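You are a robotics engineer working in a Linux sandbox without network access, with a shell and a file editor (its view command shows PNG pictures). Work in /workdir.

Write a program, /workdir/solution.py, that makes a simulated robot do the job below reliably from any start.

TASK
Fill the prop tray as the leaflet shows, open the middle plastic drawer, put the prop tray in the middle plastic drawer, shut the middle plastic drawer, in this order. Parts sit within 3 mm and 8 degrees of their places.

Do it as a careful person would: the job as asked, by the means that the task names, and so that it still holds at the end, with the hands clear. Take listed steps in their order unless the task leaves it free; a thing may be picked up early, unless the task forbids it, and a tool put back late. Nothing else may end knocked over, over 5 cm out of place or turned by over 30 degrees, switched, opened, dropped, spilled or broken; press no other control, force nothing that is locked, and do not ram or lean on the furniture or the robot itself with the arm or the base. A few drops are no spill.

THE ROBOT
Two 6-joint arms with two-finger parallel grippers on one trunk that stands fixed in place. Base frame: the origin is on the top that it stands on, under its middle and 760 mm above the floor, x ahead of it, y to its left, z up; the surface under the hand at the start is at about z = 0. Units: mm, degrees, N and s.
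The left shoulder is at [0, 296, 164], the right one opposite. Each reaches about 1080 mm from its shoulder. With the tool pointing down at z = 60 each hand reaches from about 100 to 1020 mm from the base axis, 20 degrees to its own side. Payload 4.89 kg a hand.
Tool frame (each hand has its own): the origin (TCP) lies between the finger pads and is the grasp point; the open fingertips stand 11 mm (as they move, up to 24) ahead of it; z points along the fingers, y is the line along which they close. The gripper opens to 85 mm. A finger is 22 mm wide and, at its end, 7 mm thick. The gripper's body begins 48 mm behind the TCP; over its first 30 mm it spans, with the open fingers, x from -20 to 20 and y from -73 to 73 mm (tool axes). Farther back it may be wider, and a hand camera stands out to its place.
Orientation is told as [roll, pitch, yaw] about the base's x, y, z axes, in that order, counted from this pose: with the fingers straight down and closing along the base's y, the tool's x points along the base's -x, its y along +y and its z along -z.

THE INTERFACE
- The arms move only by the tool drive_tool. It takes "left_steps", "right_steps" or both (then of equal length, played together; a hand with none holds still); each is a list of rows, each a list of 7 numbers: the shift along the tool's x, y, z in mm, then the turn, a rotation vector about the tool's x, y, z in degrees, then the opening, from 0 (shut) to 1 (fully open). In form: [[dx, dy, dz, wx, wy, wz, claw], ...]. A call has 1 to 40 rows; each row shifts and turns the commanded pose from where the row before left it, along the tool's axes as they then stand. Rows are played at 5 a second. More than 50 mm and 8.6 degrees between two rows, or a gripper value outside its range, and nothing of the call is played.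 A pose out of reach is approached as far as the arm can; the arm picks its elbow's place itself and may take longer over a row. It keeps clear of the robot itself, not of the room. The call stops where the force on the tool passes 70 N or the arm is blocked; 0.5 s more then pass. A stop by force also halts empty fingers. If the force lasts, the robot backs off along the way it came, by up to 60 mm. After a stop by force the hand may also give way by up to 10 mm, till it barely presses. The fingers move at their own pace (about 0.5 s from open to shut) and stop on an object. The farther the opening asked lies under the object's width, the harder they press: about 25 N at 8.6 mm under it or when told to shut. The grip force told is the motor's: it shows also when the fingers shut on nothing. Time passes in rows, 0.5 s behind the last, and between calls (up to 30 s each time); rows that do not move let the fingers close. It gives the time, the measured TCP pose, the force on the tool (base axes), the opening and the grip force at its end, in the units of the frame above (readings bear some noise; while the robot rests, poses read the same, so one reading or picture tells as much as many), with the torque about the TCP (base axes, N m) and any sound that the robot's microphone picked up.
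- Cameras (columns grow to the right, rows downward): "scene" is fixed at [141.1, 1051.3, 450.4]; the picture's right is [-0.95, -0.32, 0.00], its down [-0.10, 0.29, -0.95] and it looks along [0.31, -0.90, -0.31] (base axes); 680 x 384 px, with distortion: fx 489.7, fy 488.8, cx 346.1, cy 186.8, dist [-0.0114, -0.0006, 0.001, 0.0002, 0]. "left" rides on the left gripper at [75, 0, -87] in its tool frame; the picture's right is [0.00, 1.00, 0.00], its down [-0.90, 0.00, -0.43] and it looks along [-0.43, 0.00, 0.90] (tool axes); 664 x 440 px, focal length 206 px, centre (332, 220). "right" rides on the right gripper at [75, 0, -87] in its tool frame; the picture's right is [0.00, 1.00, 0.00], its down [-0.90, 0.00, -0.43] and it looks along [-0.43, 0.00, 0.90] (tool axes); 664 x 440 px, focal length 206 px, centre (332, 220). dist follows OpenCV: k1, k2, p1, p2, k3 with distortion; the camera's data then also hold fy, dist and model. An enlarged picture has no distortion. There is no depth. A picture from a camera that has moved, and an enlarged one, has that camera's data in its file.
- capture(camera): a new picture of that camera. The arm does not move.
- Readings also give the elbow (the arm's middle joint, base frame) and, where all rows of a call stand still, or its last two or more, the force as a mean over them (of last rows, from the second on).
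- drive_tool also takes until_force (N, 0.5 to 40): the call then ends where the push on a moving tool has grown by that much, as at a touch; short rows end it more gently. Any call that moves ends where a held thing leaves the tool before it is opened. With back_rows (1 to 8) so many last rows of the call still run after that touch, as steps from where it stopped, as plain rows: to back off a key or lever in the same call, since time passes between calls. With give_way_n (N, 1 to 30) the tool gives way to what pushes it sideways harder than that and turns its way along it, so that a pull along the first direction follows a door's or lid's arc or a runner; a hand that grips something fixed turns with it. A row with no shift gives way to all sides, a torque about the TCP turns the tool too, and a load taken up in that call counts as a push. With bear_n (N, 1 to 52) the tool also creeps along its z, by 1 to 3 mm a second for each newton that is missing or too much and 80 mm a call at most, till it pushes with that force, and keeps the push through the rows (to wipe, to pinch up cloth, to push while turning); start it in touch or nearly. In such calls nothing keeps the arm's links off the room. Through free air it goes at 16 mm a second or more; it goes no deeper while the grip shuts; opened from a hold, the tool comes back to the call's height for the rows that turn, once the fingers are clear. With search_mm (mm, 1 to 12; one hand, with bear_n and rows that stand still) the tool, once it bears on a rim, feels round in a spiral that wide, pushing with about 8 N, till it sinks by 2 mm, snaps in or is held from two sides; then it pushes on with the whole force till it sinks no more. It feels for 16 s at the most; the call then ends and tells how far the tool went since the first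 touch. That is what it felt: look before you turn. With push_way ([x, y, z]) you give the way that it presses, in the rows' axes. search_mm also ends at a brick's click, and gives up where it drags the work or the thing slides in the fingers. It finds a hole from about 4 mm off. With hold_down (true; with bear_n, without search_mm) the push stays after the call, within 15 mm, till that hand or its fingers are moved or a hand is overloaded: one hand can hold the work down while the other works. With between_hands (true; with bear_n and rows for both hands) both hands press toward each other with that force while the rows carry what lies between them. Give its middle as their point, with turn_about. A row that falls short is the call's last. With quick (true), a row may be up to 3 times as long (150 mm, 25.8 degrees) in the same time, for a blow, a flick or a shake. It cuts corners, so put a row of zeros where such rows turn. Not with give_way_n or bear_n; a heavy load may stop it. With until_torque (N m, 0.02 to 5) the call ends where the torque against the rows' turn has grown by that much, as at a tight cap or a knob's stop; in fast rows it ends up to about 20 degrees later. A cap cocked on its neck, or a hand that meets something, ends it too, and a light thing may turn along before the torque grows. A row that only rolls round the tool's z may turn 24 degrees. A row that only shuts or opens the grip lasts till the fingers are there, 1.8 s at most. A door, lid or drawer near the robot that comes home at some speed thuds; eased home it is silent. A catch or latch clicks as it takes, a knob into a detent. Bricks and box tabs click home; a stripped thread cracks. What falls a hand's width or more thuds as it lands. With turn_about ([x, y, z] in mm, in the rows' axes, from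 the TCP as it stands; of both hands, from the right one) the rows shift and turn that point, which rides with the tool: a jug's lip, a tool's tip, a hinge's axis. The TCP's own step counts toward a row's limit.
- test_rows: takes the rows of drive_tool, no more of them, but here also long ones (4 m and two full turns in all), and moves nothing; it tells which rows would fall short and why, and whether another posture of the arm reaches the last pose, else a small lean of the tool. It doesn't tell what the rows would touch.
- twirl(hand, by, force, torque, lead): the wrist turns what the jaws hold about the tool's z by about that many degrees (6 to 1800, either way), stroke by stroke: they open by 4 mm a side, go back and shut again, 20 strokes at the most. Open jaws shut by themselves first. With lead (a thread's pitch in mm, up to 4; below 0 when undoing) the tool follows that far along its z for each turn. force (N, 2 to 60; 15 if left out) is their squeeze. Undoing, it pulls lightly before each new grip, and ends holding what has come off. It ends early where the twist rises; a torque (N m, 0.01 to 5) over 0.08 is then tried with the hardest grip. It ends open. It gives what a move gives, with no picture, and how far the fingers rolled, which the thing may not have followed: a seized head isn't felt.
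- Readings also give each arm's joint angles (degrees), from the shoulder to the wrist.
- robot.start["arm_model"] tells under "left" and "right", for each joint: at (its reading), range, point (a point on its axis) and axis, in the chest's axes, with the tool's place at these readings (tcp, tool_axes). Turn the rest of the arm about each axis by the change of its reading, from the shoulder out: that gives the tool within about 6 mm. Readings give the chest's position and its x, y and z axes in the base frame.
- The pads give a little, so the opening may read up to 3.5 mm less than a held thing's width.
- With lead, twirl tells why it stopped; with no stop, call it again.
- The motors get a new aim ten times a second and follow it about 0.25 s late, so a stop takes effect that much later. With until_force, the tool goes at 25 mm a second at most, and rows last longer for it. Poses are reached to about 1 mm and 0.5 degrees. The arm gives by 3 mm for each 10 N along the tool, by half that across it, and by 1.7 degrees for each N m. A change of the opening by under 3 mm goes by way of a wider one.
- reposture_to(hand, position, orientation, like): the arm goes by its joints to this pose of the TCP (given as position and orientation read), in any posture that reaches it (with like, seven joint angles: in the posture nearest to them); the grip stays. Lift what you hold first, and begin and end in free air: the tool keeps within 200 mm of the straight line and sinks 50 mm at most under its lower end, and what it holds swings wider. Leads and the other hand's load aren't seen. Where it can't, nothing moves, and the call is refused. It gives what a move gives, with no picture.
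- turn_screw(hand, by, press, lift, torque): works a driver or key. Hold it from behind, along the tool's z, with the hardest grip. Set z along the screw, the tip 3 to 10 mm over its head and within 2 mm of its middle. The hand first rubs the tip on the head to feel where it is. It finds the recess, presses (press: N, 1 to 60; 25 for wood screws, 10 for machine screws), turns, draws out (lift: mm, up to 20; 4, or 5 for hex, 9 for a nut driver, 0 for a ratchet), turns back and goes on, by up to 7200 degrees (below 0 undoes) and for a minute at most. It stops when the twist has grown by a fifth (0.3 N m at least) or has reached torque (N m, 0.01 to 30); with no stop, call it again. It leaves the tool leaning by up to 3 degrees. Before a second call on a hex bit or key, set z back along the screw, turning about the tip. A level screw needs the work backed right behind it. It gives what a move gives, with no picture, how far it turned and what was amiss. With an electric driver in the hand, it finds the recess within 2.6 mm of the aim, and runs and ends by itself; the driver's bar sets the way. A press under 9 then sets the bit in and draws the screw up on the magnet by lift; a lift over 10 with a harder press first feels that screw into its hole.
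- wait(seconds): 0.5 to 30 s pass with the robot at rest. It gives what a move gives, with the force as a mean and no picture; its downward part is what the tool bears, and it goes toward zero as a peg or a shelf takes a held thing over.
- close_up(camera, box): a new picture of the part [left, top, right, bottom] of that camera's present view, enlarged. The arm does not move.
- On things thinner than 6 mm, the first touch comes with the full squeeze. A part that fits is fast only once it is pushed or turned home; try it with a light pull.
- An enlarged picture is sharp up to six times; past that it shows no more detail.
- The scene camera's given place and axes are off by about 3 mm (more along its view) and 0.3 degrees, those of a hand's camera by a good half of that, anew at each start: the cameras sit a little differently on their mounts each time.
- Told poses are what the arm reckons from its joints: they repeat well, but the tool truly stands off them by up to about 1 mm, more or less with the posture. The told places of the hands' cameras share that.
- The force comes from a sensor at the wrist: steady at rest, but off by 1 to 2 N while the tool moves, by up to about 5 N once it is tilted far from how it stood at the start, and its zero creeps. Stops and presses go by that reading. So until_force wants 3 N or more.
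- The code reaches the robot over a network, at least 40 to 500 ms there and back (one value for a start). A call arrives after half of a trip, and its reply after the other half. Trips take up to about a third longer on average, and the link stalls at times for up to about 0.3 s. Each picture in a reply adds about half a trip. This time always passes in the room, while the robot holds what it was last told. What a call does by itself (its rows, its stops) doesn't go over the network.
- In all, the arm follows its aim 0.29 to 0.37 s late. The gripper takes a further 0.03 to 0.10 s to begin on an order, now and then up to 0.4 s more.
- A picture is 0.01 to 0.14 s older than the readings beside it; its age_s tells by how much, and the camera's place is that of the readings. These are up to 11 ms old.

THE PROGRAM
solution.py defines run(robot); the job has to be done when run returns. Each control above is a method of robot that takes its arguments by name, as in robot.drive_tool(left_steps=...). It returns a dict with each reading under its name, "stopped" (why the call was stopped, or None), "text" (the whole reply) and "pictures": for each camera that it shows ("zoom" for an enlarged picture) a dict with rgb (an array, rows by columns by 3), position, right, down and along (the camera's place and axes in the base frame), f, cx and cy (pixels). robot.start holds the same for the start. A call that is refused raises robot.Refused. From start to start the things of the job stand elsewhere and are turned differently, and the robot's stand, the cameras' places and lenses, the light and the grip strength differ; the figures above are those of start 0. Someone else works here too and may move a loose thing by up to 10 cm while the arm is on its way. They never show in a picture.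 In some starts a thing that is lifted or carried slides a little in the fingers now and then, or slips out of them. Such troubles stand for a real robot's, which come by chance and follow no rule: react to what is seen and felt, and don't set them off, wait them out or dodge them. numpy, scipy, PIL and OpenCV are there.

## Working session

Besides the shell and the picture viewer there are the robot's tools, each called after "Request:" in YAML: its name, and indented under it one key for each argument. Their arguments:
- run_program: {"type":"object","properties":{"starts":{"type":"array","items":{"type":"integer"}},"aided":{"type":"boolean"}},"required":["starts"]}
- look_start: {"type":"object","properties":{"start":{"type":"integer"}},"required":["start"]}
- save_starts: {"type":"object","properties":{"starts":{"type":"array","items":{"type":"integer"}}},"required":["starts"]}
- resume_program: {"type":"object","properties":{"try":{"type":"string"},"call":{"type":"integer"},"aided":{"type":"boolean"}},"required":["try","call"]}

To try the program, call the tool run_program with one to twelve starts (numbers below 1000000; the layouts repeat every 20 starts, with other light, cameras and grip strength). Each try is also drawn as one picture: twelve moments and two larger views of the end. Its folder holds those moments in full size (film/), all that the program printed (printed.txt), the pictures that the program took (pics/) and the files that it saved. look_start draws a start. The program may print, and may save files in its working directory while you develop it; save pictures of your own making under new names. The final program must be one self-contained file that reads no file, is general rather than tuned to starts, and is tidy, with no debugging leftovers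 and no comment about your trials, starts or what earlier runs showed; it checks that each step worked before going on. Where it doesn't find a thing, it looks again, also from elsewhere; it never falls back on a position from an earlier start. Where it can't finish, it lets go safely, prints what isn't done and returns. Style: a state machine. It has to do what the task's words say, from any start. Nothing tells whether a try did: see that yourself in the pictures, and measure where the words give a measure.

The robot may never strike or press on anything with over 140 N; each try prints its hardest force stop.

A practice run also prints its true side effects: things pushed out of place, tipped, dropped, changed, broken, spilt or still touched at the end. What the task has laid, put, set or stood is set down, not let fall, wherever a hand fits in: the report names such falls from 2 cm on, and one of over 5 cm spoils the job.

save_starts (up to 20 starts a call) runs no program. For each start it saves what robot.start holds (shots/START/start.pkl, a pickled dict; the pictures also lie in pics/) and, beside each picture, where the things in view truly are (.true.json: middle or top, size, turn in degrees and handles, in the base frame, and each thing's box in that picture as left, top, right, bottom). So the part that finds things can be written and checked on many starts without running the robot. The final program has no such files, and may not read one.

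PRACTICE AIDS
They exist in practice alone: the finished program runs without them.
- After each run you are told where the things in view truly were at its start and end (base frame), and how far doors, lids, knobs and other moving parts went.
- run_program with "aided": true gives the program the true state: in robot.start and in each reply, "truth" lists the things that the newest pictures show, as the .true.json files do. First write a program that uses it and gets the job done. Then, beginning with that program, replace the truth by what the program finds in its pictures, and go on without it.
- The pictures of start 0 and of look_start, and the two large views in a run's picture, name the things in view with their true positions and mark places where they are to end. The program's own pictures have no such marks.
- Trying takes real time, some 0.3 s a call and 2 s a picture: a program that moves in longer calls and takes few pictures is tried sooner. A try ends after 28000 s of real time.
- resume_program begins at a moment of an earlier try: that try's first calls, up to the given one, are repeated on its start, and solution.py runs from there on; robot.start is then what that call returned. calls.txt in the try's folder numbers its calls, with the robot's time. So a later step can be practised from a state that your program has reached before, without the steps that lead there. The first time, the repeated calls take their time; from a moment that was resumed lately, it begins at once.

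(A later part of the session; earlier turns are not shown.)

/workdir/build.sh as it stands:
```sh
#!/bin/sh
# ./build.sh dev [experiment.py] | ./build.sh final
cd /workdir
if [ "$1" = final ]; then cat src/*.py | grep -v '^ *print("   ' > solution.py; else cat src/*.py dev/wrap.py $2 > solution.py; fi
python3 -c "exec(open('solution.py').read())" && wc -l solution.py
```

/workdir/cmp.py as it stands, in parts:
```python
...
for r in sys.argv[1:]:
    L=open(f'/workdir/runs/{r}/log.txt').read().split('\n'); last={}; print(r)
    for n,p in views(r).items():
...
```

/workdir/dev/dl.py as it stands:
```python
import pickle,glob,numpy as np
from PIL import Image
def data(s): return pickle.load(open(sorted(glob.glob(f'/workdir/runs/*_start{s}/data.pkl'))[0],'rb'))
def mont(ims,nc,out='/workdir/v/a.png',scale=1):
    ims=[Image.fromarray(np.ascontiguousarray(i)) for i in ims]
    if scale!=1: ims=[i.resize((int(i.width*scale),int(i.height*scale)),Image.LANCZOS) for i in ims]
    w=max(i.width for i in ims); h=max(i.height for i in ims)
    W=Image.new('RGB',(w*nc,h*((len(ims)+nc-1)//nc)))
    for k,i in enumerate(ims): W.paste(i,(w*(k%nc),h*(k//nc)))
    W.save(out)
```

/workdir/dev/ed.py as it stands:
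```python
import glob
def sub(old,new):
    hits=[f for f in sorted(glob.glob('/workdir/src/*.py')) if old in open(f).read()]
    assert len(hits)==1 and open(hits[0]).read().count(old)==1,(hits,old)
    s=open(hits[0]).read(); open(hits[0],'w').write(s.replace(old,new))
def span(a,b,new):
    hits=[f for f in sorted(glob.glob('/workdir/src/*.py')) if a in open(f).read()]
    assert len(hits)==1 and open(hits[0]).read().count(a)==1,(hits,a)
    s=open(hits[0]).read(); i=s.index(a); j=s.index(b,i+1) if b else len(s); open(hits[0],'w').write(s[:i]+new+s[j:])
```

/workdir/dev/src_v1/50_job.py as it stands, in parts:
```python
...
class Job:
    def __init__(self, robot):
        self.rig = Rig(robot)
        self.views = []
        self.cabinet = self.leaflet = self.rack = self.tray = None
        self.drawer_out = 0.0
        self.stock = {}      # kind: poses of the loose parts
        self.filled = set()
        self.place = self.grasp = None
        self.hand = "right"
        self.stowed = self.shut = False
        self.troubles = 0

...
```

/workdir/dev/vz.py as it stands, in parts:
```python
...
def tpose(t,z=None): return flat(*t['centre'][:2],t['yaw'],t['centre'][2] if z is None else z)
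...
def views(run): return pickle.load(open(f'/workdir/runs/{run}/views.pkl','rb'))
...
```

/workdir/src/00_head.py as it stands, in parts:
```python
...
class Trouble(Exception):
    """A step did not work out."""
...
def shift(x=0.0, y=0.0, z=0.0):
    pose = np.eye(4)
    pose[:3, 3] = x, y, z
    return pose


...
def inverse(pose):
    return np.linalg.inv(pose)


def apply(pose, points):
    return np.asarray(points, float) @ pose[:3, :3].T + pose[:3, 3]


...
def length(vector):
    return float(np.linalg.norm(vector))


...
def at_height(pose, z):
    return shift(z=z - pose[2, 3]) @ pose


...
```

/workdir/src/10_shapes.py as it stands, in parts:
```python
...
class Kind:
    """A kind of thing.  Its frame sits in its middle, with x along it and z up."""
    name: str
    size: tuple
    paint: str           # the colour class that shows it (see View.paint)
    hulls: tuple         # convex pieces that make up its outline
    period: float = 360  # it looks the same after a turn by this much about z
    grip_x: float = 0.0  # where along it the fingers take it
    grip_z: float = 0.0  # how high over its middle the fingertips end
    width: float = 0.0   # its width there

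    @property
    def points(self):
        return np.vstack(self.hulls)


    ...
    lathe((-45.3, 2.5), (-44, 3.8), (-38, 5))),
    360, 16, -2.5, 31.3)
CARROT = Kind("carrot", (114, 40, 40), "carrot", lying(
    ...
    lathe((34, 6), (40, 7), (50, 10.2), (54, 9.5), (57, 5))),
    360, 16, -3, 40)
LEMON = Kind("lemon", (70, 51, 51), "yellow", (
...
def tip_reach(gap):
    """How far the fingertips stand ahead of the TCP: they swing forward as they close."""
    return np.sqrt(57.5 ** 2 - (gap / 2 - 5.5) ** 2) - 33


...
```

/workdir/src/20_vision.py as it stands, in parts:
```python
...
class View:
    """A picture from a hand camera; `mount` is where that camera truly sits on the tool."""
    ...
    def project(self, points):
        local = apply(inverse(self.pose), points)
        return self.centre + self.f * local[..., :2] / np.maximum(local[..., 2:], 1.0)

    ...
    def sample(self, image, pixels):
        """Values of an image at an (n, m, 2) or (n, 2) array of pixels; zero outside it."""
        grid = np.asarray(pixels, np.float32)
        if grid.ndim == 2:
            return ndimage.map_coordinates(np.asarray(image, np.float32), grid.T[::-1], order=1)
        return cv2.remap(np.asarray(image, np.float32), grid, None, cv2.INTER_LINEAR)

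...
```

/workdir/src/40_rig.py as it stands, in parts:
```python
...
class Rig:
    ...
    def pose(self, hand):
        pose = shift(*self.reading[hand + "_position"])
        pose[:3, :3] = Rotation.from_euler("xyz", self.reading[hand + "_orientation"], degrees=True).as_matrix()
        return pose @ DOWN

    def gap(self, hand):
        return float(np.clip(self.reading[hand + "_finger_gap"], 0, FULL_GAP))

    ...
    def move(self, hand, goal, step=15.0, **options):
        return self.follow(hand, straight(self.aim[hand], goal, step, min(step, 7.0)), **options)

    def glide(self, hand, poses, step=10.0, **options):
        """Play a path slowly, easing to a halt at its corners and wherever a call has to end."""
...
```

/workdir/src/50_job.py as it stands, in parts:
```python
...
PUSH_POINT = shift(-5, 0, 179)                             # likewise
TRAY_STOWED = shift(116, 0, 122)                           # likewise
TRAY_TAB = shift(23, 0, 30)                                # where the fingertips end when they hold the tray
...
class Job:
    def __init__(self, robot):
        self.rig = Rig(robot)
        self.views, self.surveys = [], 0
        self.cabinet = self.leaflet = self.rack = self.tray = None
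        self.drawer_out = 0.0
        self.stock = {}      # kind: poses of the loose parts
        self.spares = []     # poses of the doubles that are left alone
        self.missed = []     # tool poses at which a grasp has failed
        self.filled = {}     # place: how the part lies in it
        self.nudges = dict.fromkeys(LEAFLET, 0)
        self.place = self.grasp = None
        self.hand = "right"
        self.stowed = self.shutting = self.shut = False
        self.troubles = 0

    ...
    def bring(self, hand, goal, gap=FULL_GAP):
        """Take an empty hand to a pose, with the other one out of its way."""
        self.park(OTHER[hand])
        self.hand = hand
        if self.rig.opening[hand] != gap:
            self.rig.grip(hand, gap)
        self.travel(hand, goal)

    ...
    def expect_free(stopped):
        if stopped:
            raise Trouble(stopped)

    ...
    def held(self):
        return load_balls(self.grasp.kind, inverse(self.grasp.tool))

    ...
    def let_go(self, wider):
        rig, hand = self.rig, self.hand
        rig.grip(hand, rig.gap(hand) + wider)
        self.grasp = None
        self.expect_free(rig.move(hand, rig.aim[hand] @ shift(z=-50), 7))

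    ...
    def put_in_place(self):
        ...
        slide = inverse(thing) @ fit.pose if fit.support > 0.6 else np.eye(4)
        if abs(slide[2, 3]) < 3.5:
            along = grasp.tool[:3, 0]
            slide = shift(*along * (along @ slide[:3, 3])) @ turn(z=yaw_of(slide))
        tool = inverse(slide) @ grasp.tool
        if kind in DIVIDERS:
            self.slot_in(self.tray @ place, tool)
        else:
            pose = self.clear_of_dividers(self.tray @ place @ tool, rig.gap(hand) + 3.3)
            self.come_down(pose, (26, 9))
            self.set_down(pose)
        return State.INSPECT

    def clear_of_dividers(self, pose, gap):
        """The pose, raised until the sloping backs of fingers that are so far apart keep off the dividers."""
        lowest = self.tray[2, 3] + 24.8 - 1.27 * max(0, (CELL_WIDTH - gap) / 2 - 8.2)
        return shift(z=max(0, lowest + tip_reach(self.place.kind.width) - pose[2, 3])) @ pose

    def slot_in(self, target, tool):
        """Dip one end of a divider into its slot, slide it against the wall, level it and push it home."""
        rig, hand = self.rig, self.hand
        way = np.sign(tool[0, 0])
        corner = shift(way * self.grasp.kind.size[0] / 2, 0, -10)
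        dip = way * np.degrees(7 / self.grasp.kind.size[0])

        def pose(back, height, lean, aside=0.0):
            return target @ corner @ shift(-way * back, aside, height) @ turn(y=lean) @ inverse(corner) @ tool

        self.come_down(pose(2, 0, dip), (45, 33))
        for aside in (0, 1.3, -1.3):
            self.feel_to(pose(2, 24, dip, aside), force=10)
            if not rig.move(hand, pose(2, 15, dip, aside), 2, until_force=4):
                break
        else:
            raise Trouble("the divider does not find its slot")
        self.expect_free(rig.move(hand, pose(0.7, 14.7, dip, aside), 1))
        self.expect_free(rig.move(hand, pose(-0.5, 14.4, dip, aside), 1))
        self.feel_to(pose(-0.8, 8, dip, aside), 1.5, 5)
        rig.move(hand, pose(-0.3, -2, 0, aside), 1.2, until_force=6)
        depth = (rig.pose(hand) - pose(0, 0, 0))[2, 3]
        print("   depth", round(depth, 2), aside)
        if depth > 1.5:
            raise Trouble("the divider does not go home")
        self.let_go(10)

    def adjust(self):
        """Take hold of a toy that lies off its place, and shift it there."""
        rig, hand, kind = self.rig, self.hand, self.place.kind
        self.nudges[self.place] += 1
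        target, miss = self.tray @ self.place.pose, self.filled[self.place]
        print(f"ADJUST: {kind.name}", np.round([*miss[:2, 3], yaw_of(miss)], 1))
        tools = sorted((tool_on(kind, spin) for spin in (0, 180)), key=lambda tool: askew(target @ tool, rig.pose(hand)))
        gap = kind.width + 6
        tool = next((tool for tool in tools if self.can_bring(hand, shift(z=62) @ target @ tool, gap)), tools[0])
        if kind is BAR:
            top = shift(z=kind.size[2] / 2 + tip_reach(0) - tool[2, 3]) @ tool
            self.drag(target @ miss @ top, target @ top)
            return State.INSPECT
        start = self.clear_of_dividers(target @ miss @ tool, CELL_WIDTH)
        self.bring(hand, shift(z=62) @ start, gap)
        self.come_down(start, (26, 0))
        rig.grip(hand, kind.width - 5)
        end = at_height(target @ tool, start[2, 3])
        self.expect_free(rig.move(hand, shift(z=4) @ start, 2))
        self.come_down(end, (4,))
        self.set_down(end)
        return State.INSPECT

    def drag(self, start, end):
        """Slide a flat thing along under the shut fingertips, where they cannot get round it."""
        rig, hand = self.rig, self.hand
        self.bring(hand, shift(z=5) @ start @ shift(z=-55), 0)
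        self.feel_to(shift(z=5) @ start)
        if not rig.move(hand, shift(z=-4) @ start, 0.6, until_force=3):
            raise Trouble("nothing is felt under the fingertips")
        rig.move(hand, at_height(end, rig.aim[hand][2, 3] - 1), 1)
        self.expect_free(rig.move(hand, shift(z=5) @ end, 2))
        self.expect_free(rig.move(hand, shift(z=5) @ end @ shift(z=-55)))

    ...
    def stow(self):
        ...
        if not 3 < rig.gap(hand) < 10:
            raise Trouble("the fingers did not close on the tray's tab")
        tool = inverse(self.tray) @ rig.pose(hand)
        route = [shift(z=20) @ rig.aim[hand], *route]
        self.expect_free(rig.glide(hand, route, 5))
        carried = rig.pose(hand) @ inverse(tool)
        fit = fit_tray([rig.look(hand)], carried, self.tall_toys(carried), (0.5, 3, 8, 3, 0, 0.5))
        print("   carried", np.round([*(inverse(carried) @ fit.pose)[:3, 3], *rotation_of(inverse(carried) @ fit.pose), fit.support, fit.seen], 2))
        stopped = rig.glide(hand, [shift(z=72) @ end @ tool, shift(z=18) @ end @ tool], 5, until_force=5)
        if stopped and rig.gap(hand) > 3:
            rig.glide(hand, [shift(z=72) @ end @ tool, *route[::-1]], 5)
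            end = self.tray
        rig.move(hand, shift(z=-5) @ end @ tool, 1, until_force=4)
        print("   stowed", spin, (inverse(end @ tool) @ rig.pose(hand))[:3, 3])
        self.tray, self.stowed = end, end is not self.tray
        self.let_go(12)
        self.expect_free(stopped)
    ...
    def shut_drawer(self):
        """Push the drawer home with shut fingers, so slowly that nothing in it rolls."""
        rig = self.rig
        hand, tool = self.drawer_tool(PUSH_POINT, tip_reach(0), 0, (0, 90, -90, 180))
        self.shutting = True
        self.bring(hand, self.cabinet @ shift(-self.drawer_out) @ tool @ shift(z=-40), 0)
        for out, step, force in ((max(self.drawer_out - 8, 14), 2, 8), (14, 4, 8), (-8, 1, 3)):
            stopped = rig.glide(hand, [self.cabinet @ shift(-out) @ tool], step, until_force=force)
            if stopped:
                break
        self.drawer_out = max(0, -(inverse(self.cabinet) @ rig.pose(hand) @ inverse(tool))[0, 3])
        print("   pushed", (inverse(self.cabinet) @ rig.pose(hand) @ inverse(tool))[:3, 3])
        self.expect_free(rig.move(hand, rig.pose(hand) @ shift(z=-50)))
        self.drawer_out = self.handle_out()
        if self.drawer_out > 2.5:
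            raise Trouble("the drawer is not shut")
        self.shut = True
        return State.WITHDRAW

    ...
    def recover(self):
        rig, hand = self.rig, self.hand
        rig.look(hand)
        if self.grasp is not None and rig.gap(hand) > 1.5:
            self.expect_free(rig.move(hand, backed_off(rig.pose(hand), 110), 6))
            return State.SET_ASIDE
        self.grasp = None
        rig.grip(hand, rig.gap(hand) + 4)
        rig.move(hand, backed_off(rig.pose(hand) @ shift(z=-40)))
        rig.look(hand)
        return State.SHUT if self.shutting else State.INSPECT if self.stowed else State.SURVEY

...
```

```bash
cd /workdir; cat > held.py <<'E'
# held.py RUN..: in-hand fit against the first measured miss
import sys,re
for r in sys.argv[1:]:
    L=open(f'/workdir/runs/{r}/log.txt').read().split('\n'); 
    for i,l in enumerate(L):
        m=re.match(r'   held (.*?) \[(.*)\]',l)
        if m and 'divider' not in m[1]:
            s=next((x for x in L[i:] if x.startswith('   sits '+m[1])),''); st=next((x for x in L[i:] if x.startswith('   set ')),'')
            print(m[1].split()[-1][:6],r[-2:],' '.join(f'{float(v):5.1f}' for v in m[2].split()[:7]),'|',re.sub(' +',' ',st[7:]),'|',re.sub(' +',' ',s[s.find('['):]))
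E
python3 held.py 017_start20 017_start21 017_start22 017_start24 017_start28 017_start29 | sort
```

```text
bar 20   2.6  -0.1  -0.7  -0.0   0.1   0.0   1.0 | [0.13 0.65 0.57] | [-1.9 -0.16 -0.45 1. ]
bar 21   1.2  -0.1  -1.0  -0.0   0.1  -0.5   0.9 | [ 0.19 0.3 -0.29] | [0.25 0.56 0.45 1. ]
bar 22   0.8   0.9  -1.3  -0.0  -0.0  -0.1   0.9 | [-0.18 0.13 0.41] | [ 0.32 -0.36 0.13 1. ]
bar 24   1.5  -0.6  -1.0  -0.0   0.2  -0.0   1.0 | [ 0.46 -0.01 0.57] | [-0.41 -1.59 -0.61 1. ]
bar 28   1.4   0.3  -1.0  -0.0   0.0  -0.1   1.0 | [-0. -0.27 -0.03] | [-0.35 0.27 0.04 1. ]
bar 29   1.3   0.6  -0.4  -0.0   0.1   0.0   1.0 | [0.11 0.43 0.27] | [-0.8 1.37 0.14 1. ]
carrot 20  -0.2  -0.0   1.1  -0.0   0.1  -0.2   1.0 | [-0.22 0.3 -0.14] | [-2.37 0.33 -0.03 0.99]
carrot 21  -1.0   0.1   0.9  -0.0  -0.0  -0.1   1.0 | [ 0.01 -0.11 0.96] | [-1.3 -0.77 0.27 1. ]
carrot 22  -0.5  -0.1   0.2  -0.0   0.5  -0.1   1.0 | [-0.38 0.63 0.46] | [-0.47 -0.34 0.29 0.99]
carrot 24  -0.8  -0.0   0.9   0.0   0.2  -0.1   0.9 | [0.44 0.2 0.36] | [-2.21 -0.54 0.23 1. ]
carrot 28   0.0  -0.1   0.0  -0.0   0.9  -0.3   1.0 | [ 0.4 -0.1 0.26] | [-2.79 0.41 0.33 0.99]
carrot 29  -0.2   0.1   0.5   0.0   0.1   0.2   0.8 | [-0.52 -0.18 -0.14] | [-2.44 0.32 -0.06 1. ]
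eggpla 20   5.3  -0.7   0.5  -0.0   0.0   1.3   1.0 | [0.43 0.16 0.15] | [-1.99 -0.22 -0.79 0.99]
eggpla 21   0.7   0.1  -1.0   0.0   0.3  -0.2   1.0 | [-0.24 0.6 0.8 ] | [-2.71 0.03 0.87 0.99]
eggpla 22   0.3  -0.3  -0.5  -0.0   0.2  -1.1   1.0 | [-0.12 -0.45 0.23] | [-1.05 -1.07 0.24 0.99]
eggpla 24  -0.2  -0.1  -0.5  -0.0   0.6   0.2   1.0 | [-0.01 -0.09 0.1 ] | [-1.73 -0.76 0.24 0.99]
eggpla 28   0.2  -0.5   0.1   0.0   0.1  -0.0   1.0 | [ 0.14 -0.24 0.56] | [-1.36 0.24 0.45 1. ]
eggpla 29   0.0  -0.7  -0.5  -0.0   0.1  -0.5   1.0 | [0.01 0.37 0.16] | [-2.52 -0.01 -0.11 0.99]
lemon 20  -0.5  -0.5  -0.9   0.0  -0.1   0.2   0.8 | [-0.24 0.36 0.7 ] | [ 0.39 -0.39 0.18 1. ]
lemon 21   1.1  -1.0  -1.1   0.0   0.0  -0.2   0.9 | [ 0.06 -0.2 0.1 ] | [ 0.62 2.32 -0.1 1. ]
lemon 22   1.4  -0.4  -1.0  -0.0  -0.1  -0.0   0.8 | [-0.36 0.01 0.19] | [-0.49 -1.61 -0.07 1. ]
lemon 24   0.5  -0.1  -0.6  -0.0  -0.1  -0.2   0.9 | [ 0.6 -0.13 -0.01] | [-0.11 -1.23 0.84 1. ]
lemon 28  -0.7   0.2   2.1   0.0   0.5   0.1   0.8 | [ 0.33 -0.06 0.69] | [0.6 1.24 0.13 1. ]
lemon 29   3.0   0.9  -1.6   0.0   0.7  -4.3   0.6 | [-0.11 -0.58 -0.01] | [ 2.02 -0.64 3.44 1. ]
pepper 20   2.0  -0.3   0.0   0.0  -1.1  -0.6   0.9 | [-0.02 0.12 0.81] | [-0.26 0.06 0.48 0.99]
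pepper 21  -0.6   0.1  -0.3   0.0  -1.1  -0.3   1.0 | [-0.34 0.36 -0.49] | [ 1.23 -0.73 0.09 1. ]
pepper 22  -0.6  -0.3  -0.6   0.0  -1.2  -0.3   1.0 | [-0.1 -0.24 -0.19] | [ 3.53 -0.96 0.51 1. ]
pepper 24  -0.9   0.3  -0.1  -0.0  -1.3   0.2   0.9 | [ 0.01 -0.18 0.51] | [ 0.05 -0.08 -0.04 1. ]
pepper 28  -1.2  -0.5  -0.0  -0.0  -1.3   0.0   1.0 | [ 0.6 -0.24 0.61] | [-0.16 0.4 0.43 1. ]
pepper 29  -0.6  -0.3   0.3   0.0  -1.2  -0.2   1.0 | [-0.49 0.31 0.01] | [-0.03 0.09 0.07 1. ]
pod 20  -0.3  -0.5  -2.6  -0.0   3.1  -0.0   0.9 | [-0.17 -0.79 0.3 ] | [-0.38 2.25 -0. 1. ]
pod 21  -0.8  -0.1  -2.5   0.0   2.6   0.0   0.9 | [ 0.64 -0.18 0.5 ] | [0.18 0.87 0. 1. ]
pod 22  -1.8  -0.1  -3.5   0.0   3.8  -0.0   0.9 | [0.51 0.13 0.59] | [-2.4 0.96 0. 0.9 ]
pod 24  -0.2  -0.6  -2.6  -0.0   2.8  -0.0   0.9 | [0.69 0.18 0.6 ] | [ 0.48 -1.84 0. 1. ]
pod 28   2.9  -1.6  -1.4  -0.0   0.4  -0.0   0.6 | [ 0.42 -0.12 0.7 ] | [-0.4 1.07 0. 0.97]
pod 29   0.2  -0.5  -1.5   0.0   2.0   0.0   0.6 | [0.51 0.65 0. ] | [ 1.46 2.3 -0. 0.98]
```

View /workdir/runs/017_start24/film.png

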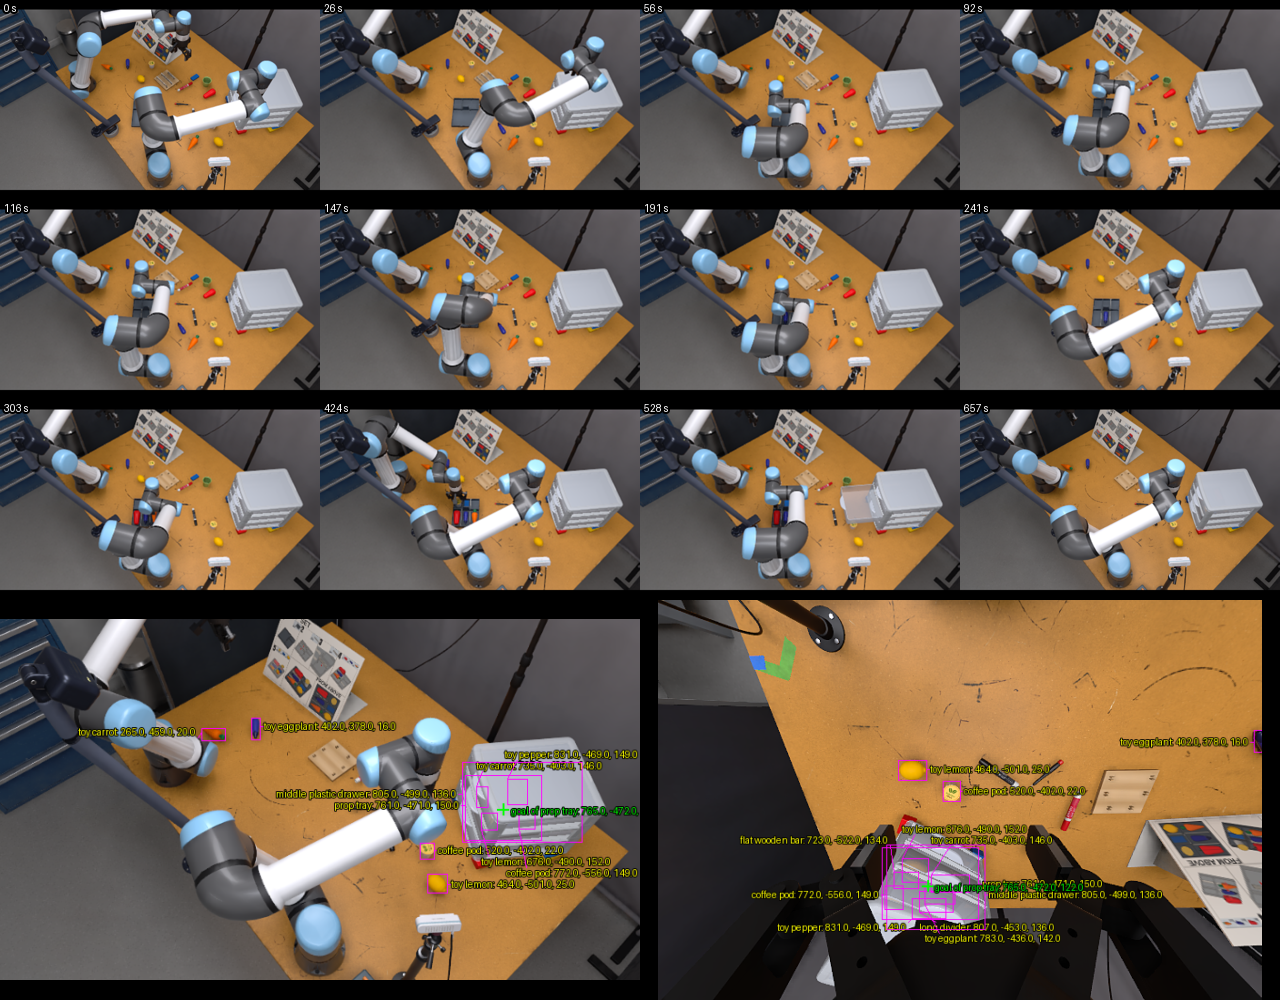

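```bash
cd /workdir && cat > last.py <<'E'
# last.py RUN..: last two inspections (before and after the stow)
import sys,re
for r in sys.argv[1:]:
    L=open(f'/workdir/runs/{r}/log.txt').read().split('\n'); S={}
    for l in L:
        m=re.match(r'   sits (.*?) \[(.*)\]',l)
        if m and 'divider' not in m[1]: S.setdefault(m[1].split()[-1][:4],[]).append([float(v) for v in m[2].split()])
    print(r,*[f"{k}({v[-2][0]:.1f},{v[-2][1]:.1f}>{v[-1][0]:.1f},{v[-1][1]:.1f};{v[-1][2]:.0f})" for k,v in sorted(S.items()) if len(v)>1])
E
python3 last.py 017_start20 017_start21 017_start22 017_start24 017_start28 017_start29; cat start0/pics/*.true.json 2>/dev/null | head -30; ls shots/0/pics; python3 -c "
import json,glob
for f in glob.glob('shots/0/pics/*true.json')[:1]: print(open(f).read()[:1500])"
```

```text
017_start20 bar(0.0,0.4>0.7,0.1;-0) carr(-0.4,1.1>-0.2,1.3;0) eggp(-0.6,1.0>-0.4,0.5;0) lemo(0.4,-0.4>0.4,-0.7;0) pepp(0.0,0.3>-0.1,-0.3;0) pod(0.5,1.3>0.6,1.3;0)
017_start21 bar(0.2,0.6>0.3,0.5;1) carr(-1.4,-0.9>-1.7,-0.9;0) eggp(-0.4,-0.2>-1.0,-0.5;-1) lemo(0.1,1.2>-0.2,0.8;-0) pepp(-0.0,0.1>-0.8,-0.2;1) pod(-0.0,1.1>0.1,1.3;-0)
017_start22 bar(-0.2,-0.3>0.1,-0.3;0) carr(-0.6,-0.4>-0.9,-0.4;0) eggp(-1.1,-1.3>-1.2,-1.5;0) lemo(-0.5,-1.6>-0.6,-1.8;-0) pepp(-0.1,-0.1>-0.1,-0.4;0) pod(-1.0,0.8>-0.7,0.9;0)
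017_start24 bar(-0.1,-1.4>-0.4,-1.8;-0) carr(-0.1,-1.5>-0.5,-1.6;-0) eggp(-0.7,-0.9>-0.9,-1.1;-0) lemo(-0.1,-1.2>-0.5,-1.6;0) pepp(0.0,-0.1>-0.1,-0.6;-0) pod(0.5,-0.1>0.4,-0.5;0)
017_start28 bar(-0.7,0.1>0.2,0.2;-0) carr(-0.3,0.4>-0.2,0.6;0) eggp(-1.4,0.3>-1.5,0.2;1) lemo(0.6,1.2>1.2,1.1;0) pepp(0.4,0.3>-0.1,0.2;-0) pod(-0.6,1.0>0.2,1.1;-0)
017_start29 bar(-0.3,-0.2>0.9,0.2;-0) carr(-0.8,-0.3>-0.1,0.0;0) eggp(-0.2,-0.0>0.0,0.5;-0) lemo(-0.3,0.4>0.6,0.5;0) pepp(0.3,-0.0>0.1,0.6;-0) pod(0.3,0.6>1.5,1.2;-0)
000_left.json
000_left.png
000_left.true.json
000_right.json
000_right.png
000_right.true.json
000_scene.json
000_scene.png
000_scene.true.json
{"time_s": 0.0, "things": [{"name": "prop tray", "centre": [292.0, 22.0, 28.0], "size": [212.0, 176.0, 56.0], "yaw": 170.0, "tilt": 0, "foot_top_z": [0.0, 56.0], "handles": [[269.0, 26.0, 45.0]], "box": [371, 212, 486, 265]}, {"name": "long divider", "centre": [484.0, 82.0, 22.0], "size": [123.0, 3.0, 20.0], "yaw": -101.0, "tilt": 0, "foot_top_z": [12.0, 32.0], "box": [326, 219, 354, 245]}, {"name": "long divider", "centre": [528.0, 73.0, 22.0], "size": [123.0, 3.0, 20.0], "yaw": -101.0, "tilt": 0, "foot_top_z": [12.0, 32.0], "box": [308, 215, 338, 241]}, {"name": "short divider", "centre": [573.0, 64.0, 22.0], "size": [77.0, 3.0, 20.0], "yaw": -101.0, "tilt": 0, "foot_top_z": [12.0, 32.0], "box": [298, 215, 317, 234]}, {"name": "toy carrot", "centre": [343.0, -284.0, 20.0], "size": [114.0, 40.0, 40.0], "yaw": -3.0, "tilt": 0, "foot_top_z": [0.0, 40.0], "box": [410, 183, 450, 198]}, {"name": "toy eggplant", "centre": [344.0, -191.0, 16.0], "size": [91.0, 32.0, 31.0], "yaw": 114.0, "tilt": 0, "foot_top_z": [0.0, 31.0], "box": [416, 196, 432, 211]}, {"name": "toy pepper", "centre": [609.0, -140.0, 22.0], "size": [102.0, 45.0, 45.0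], "yaw": -140.0, "tilt": 0, "foot_top_z": [0.0, 45.0], "box": [306, 187, 342, 206]}, {"name": "toy lemon", "centre": [268.0, -372.0, 25.0], "size": [70.0, 51.0, 51.0], "yaw": -7.0, "tilt": 0, "foot_top_z": [0.0, 51.0], "box": [448, 173, 471, 190]}, {"name": "flat wooden bar", "centre": [591.0, -305.0, 8.0], "size": [62.0, 32.0, 15.0], "yaw": -85.0, "t
```

```bash
cd /workdir && cat dev/vz.py; cat dev/leaf.py | head -40; cat > dev/t40.py <<'E'
exec(open('/workdir/dev/vz.py').read())
import sys
tiles=[]
for r in sys.argv[1:]:
    for n,p in views(r).items():
        if p['place']==8 and p['who'].startswith('pick/sight'):
            v=View(p,p['mount'],p['gap'])
            L=[t for t in p['truth'] if t['name']=='toy lemon']
            t=min(L,key=lambda t:length(np.array(t['centre'])-v.pose[:3,3]))
            P=tpose(t)
            g=np.stack(np.meshgrid(np.arange(-45,45,.2),np.arange(32,-32,-.2),[0.]),-1)[:,:,0]
            im=v.sample(np.asarray(p['rgb'],np.float32),v.project(apply(P,g)))
            tiles.append(im.astype(np.uint8)); print(r,n,apply(inverse(P),v.pose[:3,3]))
rows=[np.hstack(tiles[i:i+3]) for i in range(0,6,3)]
cv2.imwrite('/workdir/v/a.png',np.vstack(rows)[...,::-1])
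E
python3 dev/t40.py 017_start20 017_start21 017_start22 017_start24 017_start28 017_start29
```

```text
import glob as _g
for _f in sorted(_g.glob('/workdir/src/*.py')): exec(compile(open(_f).read(),_f,'exec'))
exec(open('/workdir/dev/dl.py').read())
np.set_printoptions(precision=2,suppress=True,linewidth=220)
def draw(view,items,img=None):
    img=(view.rgb*255).astype(np.uint8).copy() if img is None else img
    for hulls,pose in items:
        pts,_=outline(view,hulls,pose,1.0)
        for u,v in np.round(view.project(pts)).astype(int):
            if 0<=u<img.shape[1] and 0<=v<img.shape[0]: img[v,u]=(0,255,255)
    return img
def tpose(t,z=None): return flat(*t['centre'][:2],t['yaw'],t['centre'][2] if z is None else z)
def six(T): return np.r_[T[:3,3],rotation_of(T)]
STARTS=sorted({int(f.split('start')[1].split('/')[0]) for f in _g.glob('/workdir/runs/*_start*/data.pkl')})
def drawfit(view,hulls,paint,pose,reach=4,img=None,tol=1.2):
    img=(view.rgb*255).astype(np.uint8).copy() if img is None else img
    pts,n=outline(view,hulls,pose,1.5); px=view.project(pts); k=view.sample(view.open,px)>.99
    if not k.any(): return img
    o,ok=find_edges(view,paint,px[k],n[k],reach)
    for (u,v),a,b in zip(px[k],o,ok): cv2.circle(img,(int(round(u)),int(round(v))),1,(255,0,255) if not b else (0,255,0) if abs(a)<tol else (255,0,0) if a>0 else (0,128,255),-1)
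    return img
def mounts(D): return {h:fit_mount(D[h+'_fing1']).pose for h in HANDS}
KINDS={'carrot':CARROT,'eggplant':EGGPLANT,'lemon':LEMON,'pod':POD,'pepper':PEPPER,'bar':BAR}
def cabpose(T):
    d=[t for t in T if t['name']=='middle plastic drawer'][0]; i=[t for t in T if t['name']=='middle plastic drawer inside']
    v=np.array(d['centre'][:2])-d['handles'][0][:2]
    return flat(*d['handles'][0][:2],np.degrees(np.arctan2(v[1],v[0])))
def shot_truth(s):
    import json
    out=[]
    for f in _g.glob(f'/workdir/shots/{s%20}/pics/*.true.json'):
        j=json.load(open(f)); j=j['things'] if isinstance(j,dict) else j
        for t in j:
            t.pop('box',None)
            if t not in out: out.append(t)
    return out
def views(run): return pickle.load(open(f'/workdir/runs/{run}/views.pkl','rb'))
def mkview(p): return View(p,p['mount'],min(max(p['gap'],0),85))
exec(open('src/00_head.py').read()); exec(open('dev/dl.py').read())
np.set_printoptions(precision=1,suppress=True,linewidth=220)
def rectify(rgb,quad,K=6):
    # quad: image corners for tray (-x,+y),(+x,+y),(+x,-y),(-x,-y)
    dst=np.float32([[10,10],[222,10],[222,186],[10,186]])*K-0.5
    quad=np.float32(quad)
    for it in range(4):
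        Hm=cv2.getPerspectiveTransform(quad,dst); w=cv2.warpPerspective(rgb,Hm,(232*K,196*K),flags=cv2.INTER_CUBIC)
        g=cv2.GaussianBlur(w.astype(np.float32).mean(2),(0,0),2); lines=[]
        for i in range(4):
            a,b=dst[i],dst[(i+1)%4]; t=unit(b-a); n=np.array([t[1],-t[0]]); pts=[]
            for f in np.linspace(.1,.9,40):
                s=np.arange(-5*K,5*K,.25); P=a+(b-a)*f+s[:,None]*n
                pr=ndimage.map_coordinates(g,P[:,::-1].T,order=1); pts.append(P[np.argmax(ndimage.gaussian_filter1d(pr,6,order=1))])
            l=cv2.fitLine(np.float32(pts),cv2.DIST_HUBER,0,.01,.01).ravel(); lines.append(np.cross([l[2],l[3],1],[l[2]+l[0]*100,l[3]+l[1]*100,1]))
        c=np.array([np.cross(lines[i-1],lines[i]) for i in range(4)]); c=c[:,:2]/c[:,2:]
        quad=cv2.perspectiveTransform(c[None],np.linalg.inv(Hm))[0].astype(np.float32)
    return w
def measure(w,K=6,prof=False):
    hsv=cv2.cvtColor(cv2.GaussianBlur(w.astype(np.float32)/255,(0,0),1.5),cv2.COLOR_RGB2HSV)
    C=hsv[...,1]*hsv[...,2]
    X,Y=np.meshgrid((np.arange(232*K)+.5)/K-116,98-(np.arange(196*K)+.5)/K); out=[]
    for n,(x0,x1,y) in dict(pepper=(-103,21,58),egg=(-103,21,0),carrot=(-103,21,-58),pod=(25,103,58),bar=(25,103,0),lemon=(25,103,-58)).items():
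        m=(hsv[...,1]>(.42 if n!='egg' else 0.05))&(X>x0)&(X<x1)&(abs(Y-y)<27)
        if n=='egg': m&=(abs(hsv[...,0]-270)<60)
        m=ndimage.binary_closing(ndimage.binary_opening(m,iterations=4),iterations=12); l,k=ndimage.label(m); m=l==1+np.argmax(np.bincount(l[l>0])[1:])
        out.append(f'{n} x {X[m].min():.1f}..{X[m].max():.1f} c {(X[m].min()+X[m].max())/2:.1f} y {(Y[m].min()+Y[m].max())/2:.1f}')
    print(' | '.join(out))
if __name__=='__main__':
    p=pickle.load(open('runs/002_start8/leaf_above.pkl','rb'))
    w=rectify(p['rgb'],[(207,120),(408,53),(477,239),(281,327)]); measure(w)
    w2=rectify(data(12)[0]['left_leaf']['rgb'],np.array([(151,161),(25,148),(48,53),(158,78)])/.75); measure(w2)
    mont([w],1,scale=.75)
017_start20 271 [ 74.65   7.58 164.62]
017_start21 221 [-76.06   3.11 165.21]
017_start22 235 [ 77.06   1.24 161.52]
017_start24 248 [ 74.24  -2.07 161.85]
017_start28 248 [-75.62  -0.37 163.89]
017_start29 245 [-75.18   0.99 164.46]
```

View /workdir/v/a.png

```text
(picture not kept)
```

```bash
cd /workdir
cat dev/e11.py dev/e12.py; cat dev/fake.py; ls runs | tr '\n' ' '; grep -l "left the tool" runs/*/log.txt runs/*/printed.txt 2>/dev/null
```

```text
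def _state(job,tag,hand='right'):
    T=job.rig.robot.capture(camera=hand)['truth']
    tr=[t for t in T if t['name']=='prop tray'][0]; tray=flat(*tr['centre'][:2],tr['yaw'],tr['centre'][2]-28)
    o=[]
    for t in [t for t in T if 'centre' in t]:
        m=inverse(tray)@flat(*t['centre'][:2],t.get('yaw',0),t['centre'][2])
        if abs(m[0,3])<106 and abs(m[1,3])<88 and abs(m[2,3])<50 and t['name'][4:] in('lemon','carrot','eggplant'): o.append(f"{t['name'].split()[-1][:4]}({m[1,3]:.1f})")
    print(tag,tr['tilt'],*o); return tray
def experiment(job):
    rig=job.rig; hand='right'; job.hand=hand
    job.tray=_state(job,'start'); rig.calibrate(hand); job.locate_tray()
    tool = TRAY_TAB @ turn(z=90) @ DOWN @ shift(z=-tip_reach(6))
    rig.opening[hand]=20; rig.move(hand, shift(z=40) @ job.tray @ tool, 6); job.feel_to(job.tray@tool); _state(job,'down')
    rig.grip(hand,0); _state(job,'grip')
    rig.glide(hand, [shift(z=20) @ rig.pose(hand)], 4); _state(job,'lift')
    rig.glide(hand, [shift(z=100) @ rig.pose(hand)], 10); rig.glide(hand,[shift(x=90) @ rig.pose(hand)],6); _state(job,"lift2")
    for step in (4,6,8,10,12,15):
        for k in range(2):
            rig.glide(hand,[shift(*job.tray[:3,1]*(-1)**k*-130)@rig.pose(hand)],step); _state(job,f'y{step}')
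        rig.glide(hand,[rig.pose(hand)@turn(z=30*(-1)**(step//2))],step); _state(job,f'rot{step}')
def experiment(job):
    rig=job.rig; R=rig.robot; h='right'
    rig.move(h,flat(450,-296,0,200)@DOWN)
    def go(rows,**kw):
        rig.reading=R.drive_tool(right_steps=[[*r,1.0] for r in rows],**kw); return np.r_[rig.reading['right_position'],rig.reading['right_orientation']]
    for name,ax,st in (('y',1,.25),('x',0,.25),('z',2,.25),('roll',3,.12),('yaw',5,.12)):
        p0=go([[0]*6]); out=[]
        for s in [1]*7+[-1]*9:
            r=[0]*6; r[ax]=s*st; out.append((go([r])-p0)[ax])
        print(name,*[f'{v:.1f}' for v in out])
    for dz,n in ((1.2,8),(5,4)):
        p0=go([[0]*6]); out=[]
        for s in [0]*3+[1]*5+[0]*2+[-1]*6:
            out.append(go([[0,s*.25/n,dz*(1 if dz<2 else -.7),0,0,0]]*n,until_force=5)-p0)
        out=np.array(out); out[:,2]+=np.arange(1,17)*n*dz*(1 if dz<2 else -.7)
        for k in range(6): print('dz',dz,'xyzrpw'[k],*[f'{v:.1f}' for v in out[:,k]])
exec(open('/workdir/dev/opt.py').read())
class Fake:
    Refused=RuntimeError
    def __init__(s,n): s.start=pickle.load(open(f'/workdir/shots/{n%20}/start.pkl','rb'))
_LEAF={}
def leaflet_of(n):
    import os
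    if not _LEAF and os.path.exists('/workdir/dev/leaf.pkl'): _LEAF.update(pickle.load(open('/workdir/dev/leaf.pkl','rb')))
    if n not in _LEAF:
        for f in sorted(_g.glob('/workdir/runs/*/views.pkl'))[::-1]:
            if int(f.split('start')[1].split('/')[0])%20==n:
                L=[p['leaflet'] for p in pickle.load(open(f,'rb')).values() if p.get('leaflet') is not None and p['leaflet'][0,3]<1500]
                if L: _LEAF[n]=L[0]; pickle.dump(_LEAF,open('/workdir/dev/leaf.pkl','wb')); break
    return _LEAF.get(n,flat(2000,0,0))
def fakejob(n):
    j=Job(Fake(n)); T=shot_truth(n); j.cabinet=cabpose(T); j.leaflet=leaflet_of(n); j.tray=in_tray(T)[0]
    j.rig.pose=lambda hand:REST[hand]
    return j,T
002_start8 003_start8 004_start8 005_start11 005_start12 005_start17 005_start2 005_start4 005_start9 006_start8 007_start4 007_start8 007_start9 008_start0 008_start1 008_start10 008_start13 008_start3 008_start5 008_start6 008_start7 009_start10 010_start10 011_start10 012_start3 012_start5 012_start6 012_start7 013_start7 014_start7 015_start20 015_start21 015_start22 015_start24 015_start28 015_start29 016_start4 017_start20 017_start21 017_start22 017_start24 017_start28 017_start29 runs/007_start9/log.txt
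runs/008_start0/log.txt
runs/008_start13/log.txt
runs/012_start6/log.txt
runs/015_start22/log.txt
runs/007_start9/printed.txt
runs/008_start0/printed.txt
runs/008_start13/printed.txt
runs/015_start22/printed.txt
```

```bash
cd /workdir && cp -r src dev/src_017 && python3 - <<'E'
exec(open('dev/ed.py').read())
sub('TRAY_STOWED = shift(116, 0, 122) ','TRAY_STOWED = shift(120, 0, 122) ')
sub('''    width: float = 0.0   # its width there
''','''    width: float = 0.0   # its width there
    settle: float = 0.0  # how far it settles along x when it is let go, since its thin end droops in the fingers
''')
sub('360, 16, -2.5, 31.3)','360, 16, -2.5, 31.3, -1.8)')
sub('360, 16, -3, 40)','360, 16, -3, 40, -1.8)')
sub('pose = self.clear_of_dividers(self.tray @ place @ tool, rig.gap(hand) + 3.3)','pose = self.clear_of_dividers(self.tray @ place @ shift(-kind.settle) @ tool, rig.gap(hand) + 3.3)')
span('''        if depth > 1.5:
            raise Trouble("the divider does not go home")''','    def adjust(self):','''        if depth > 8:
            raise Trouble("the divider does not go into its slots")
        self.let_go(10)
        if abs(depth) > 1.2:  # it may have slid in the fingers
            top = target @ self.tips_on(self.place.kind, tool)
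            depth = self.press(top, 8)
            print("   tamped", round(depth, 2))
            self.expect_free(rig.move(hand, shift(z=50) @ top))
            if depth > 1.5:
                raise Trouble("the divider does not go home")

    @staticmethod
    def tips_on(kind, tool):
        """The tool raised so that its shut fingertips lie on top of the thing."""
        return at_height(tool, kind.size[2] / 2 + tip_reach(0))

    def press(self, pose, force):
        """Bring the shut fingertips down on something.  Returns how far over the pose they meet it."""
        self.bring(self.hand, shift(z=5) @ pose @ shift(z=-55), 0)
        self.rig.move(self.hand, shift(z=5) @ pose, 5, until_force=force)
        if not self.rig.move(self.hand, shift(z=-3 - force / 2) @ pose, 0.6, until_force=force):
            raise Trouble("nothing is felt under the fingertips")
        return (self.rig.pose(self.hand) - pose)[2, 3]

''')
sub('''            top = shift(z=kind.size[2] / 2 + tip_reach(0) - tool[2, 3]) @ tool
''','''            top = self.tips_on(kind, tool)
''')
span('''        self.bring(hand, shift(z=5) @ start @ shift(z=-55), 0)''','        rig.move(hand, at_height(end','''        self.press(start, 3)
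''')
sub('''        stopped = rig.glide(hand, [shift(z=72) @ end @ tool, shift(z=18)''','''        if fit.support > 0.7:
            tool = inverse(fit.pose) @ rig.pose(hand)
        stopped = rig.glide(hand, [shift(z=72) @ end @ tool, shift(z=18)''')
sub('self.stowed = self.shutting = self.shut = False','self.stowed = self.shut = False\n        self.pushes = 0      # how often the drawer has been pushed')
sub('''        self.shutting = True
''','''        self.pushes += 1
''')
sub('''        for out, step, force in ((max(self.drawer_out - 8, 14), 2, 8), (14, 4, 8), (-8, 1, 3)):
            stopped = rig.glide(hand, [self.cabinet @ shift(-out) @ tool], step, until_force=force)''',
'''        for out, step in ((max(self.drawer_out - 8, 14), 2), (14, 4), (0.5 - 1.5 * min(self.pushes, 3), 1)):
            stopped = rig.glide(hand, [self.cabinet @ shift(-out) @ tool], step, until_force=8)''')
sub('if self.drawer_out > 2.5:','if self.drawer_out > 3:')
sub('State.SHUT if self.shutting','State.SHUT if self.pushes')
E
./build.sh dev; python3 dev/t31.py 2>&1 | tail -22
```

```text
1594 solution.py
left 3.1 20 -10 90 0 [ 70  37  73 262  42 278  69 125 169   3  52  19]
left 3.1 20 -10 -90 0 [ 70  37  73 262  42 241  69 125 169   3  52  19]
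left 2.1 20 -20 90 0 [ 81  58  78 256  37 300  85 133 138   2  52  18]
right 2.8 20 0 90 5 [  3 316  25  16  72  97 164 187 327 247 255 226]
right 0.8 30 0 90 0 [ 68 390  69 141  95  89 185 180 403   1  56  10]
right 0.8 30 0 -90 0 [ 68 390  65 141  95  89 185 180 403   1  56  10]
long divider left [ 68 214  76 130 158 603 114] [ 68 177  76 130 158 560 114] | long divider right [106  48  76 212 158  97  74] [123  89  76 212 158  97  74] | 
long divider left [ 64 189  76 123 158 593  71] [ 54 149  76 123 158 550  71] | long divider right [ 90  43  76 197 158  97  31] [112  85  76 197 158  97  31] | 
short divider left [112  94  76 196 158 490  45] [ 37  59  76 196 158 446  45] | short divider right [ 68 147  76 131 158  97  85] [ 68 189  76 131 158  97  85] | 
eggplant left [ 73 186  76 139 165 582  92] [ 63 148  76 139 165 539  92] | eggplant right [102  58  76 195 165  97  55] [111 101  76 195 165  97  55] | 
pepper left [ 75 224  76 142 169 602 127] [ 75 189  76 142 169 559 127] | pepper right [115  62  76 217 169  97  98] [129 103  76 217 169  97  98] | 
carrot left [ 72 164  76 138 168 572  41] [ 38 123  76 138 168 529  41] | carrot right [ 85  62  76 181 168  97  22] [102 104  76 181 168  97  22] | 
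wooden bar left [113 111  76 198 162 495  65] [ 47  78  76 198 162 451  65] | wooden bar right [ 75 147  76 141 162  97  99] [ 75 189  76 141 162  97  99] | 
coffee pod left [120 150  76 207 172 505 109] [ 66 121  76 207 172 461 109] | coffee pod right [ 91 155  76 165 172  97 126] [ 91 198  76 165 172  97 126] | 
lemon left [113  80  76 198 169 485  24] [ 27  42  76 198 169 441  24] | lemon right [ 65 149  76 125 169  97  64] [ 65 192  76 125 169  97  64] | 
0 left [20.  0.] left [20.  0.]; 1 left [ 20. -10.] left [ 20. -10.]; 2 left [20.  0.] left [20.  0.]; 3 left [20.  0.] left [ 20. -10.]; 4 left [20.  0.] left [20.  0.]; 5 left [20.  0.] left [20.  0.]; 6 left [20.  0.] left [20. 10.]; 7 left [20. 10.] left [20. 10.]; 8 left [20.  0.] left [20.  0.]; 9 left [20.  0.] left [20.  0.]; 10 left [20.  0.] left [20.  0.]; 11 left [20.  0.] left [20.  0.]; 12 left [20.  0.] left [20.  0.]; 13 left [20.  0.] left [20.  0.]; 14 left [20.  0.] left [20.  0.]; 15 left [20.  0.] left [20.  0.]; 16 left [20.  0.] left [20.  0.]; 17 left [20.  0.] left [20.  0.]; 18 left [20.  0.] left [20.  0.]; 19 left [20.  0.] left [20.  0.]; 
```

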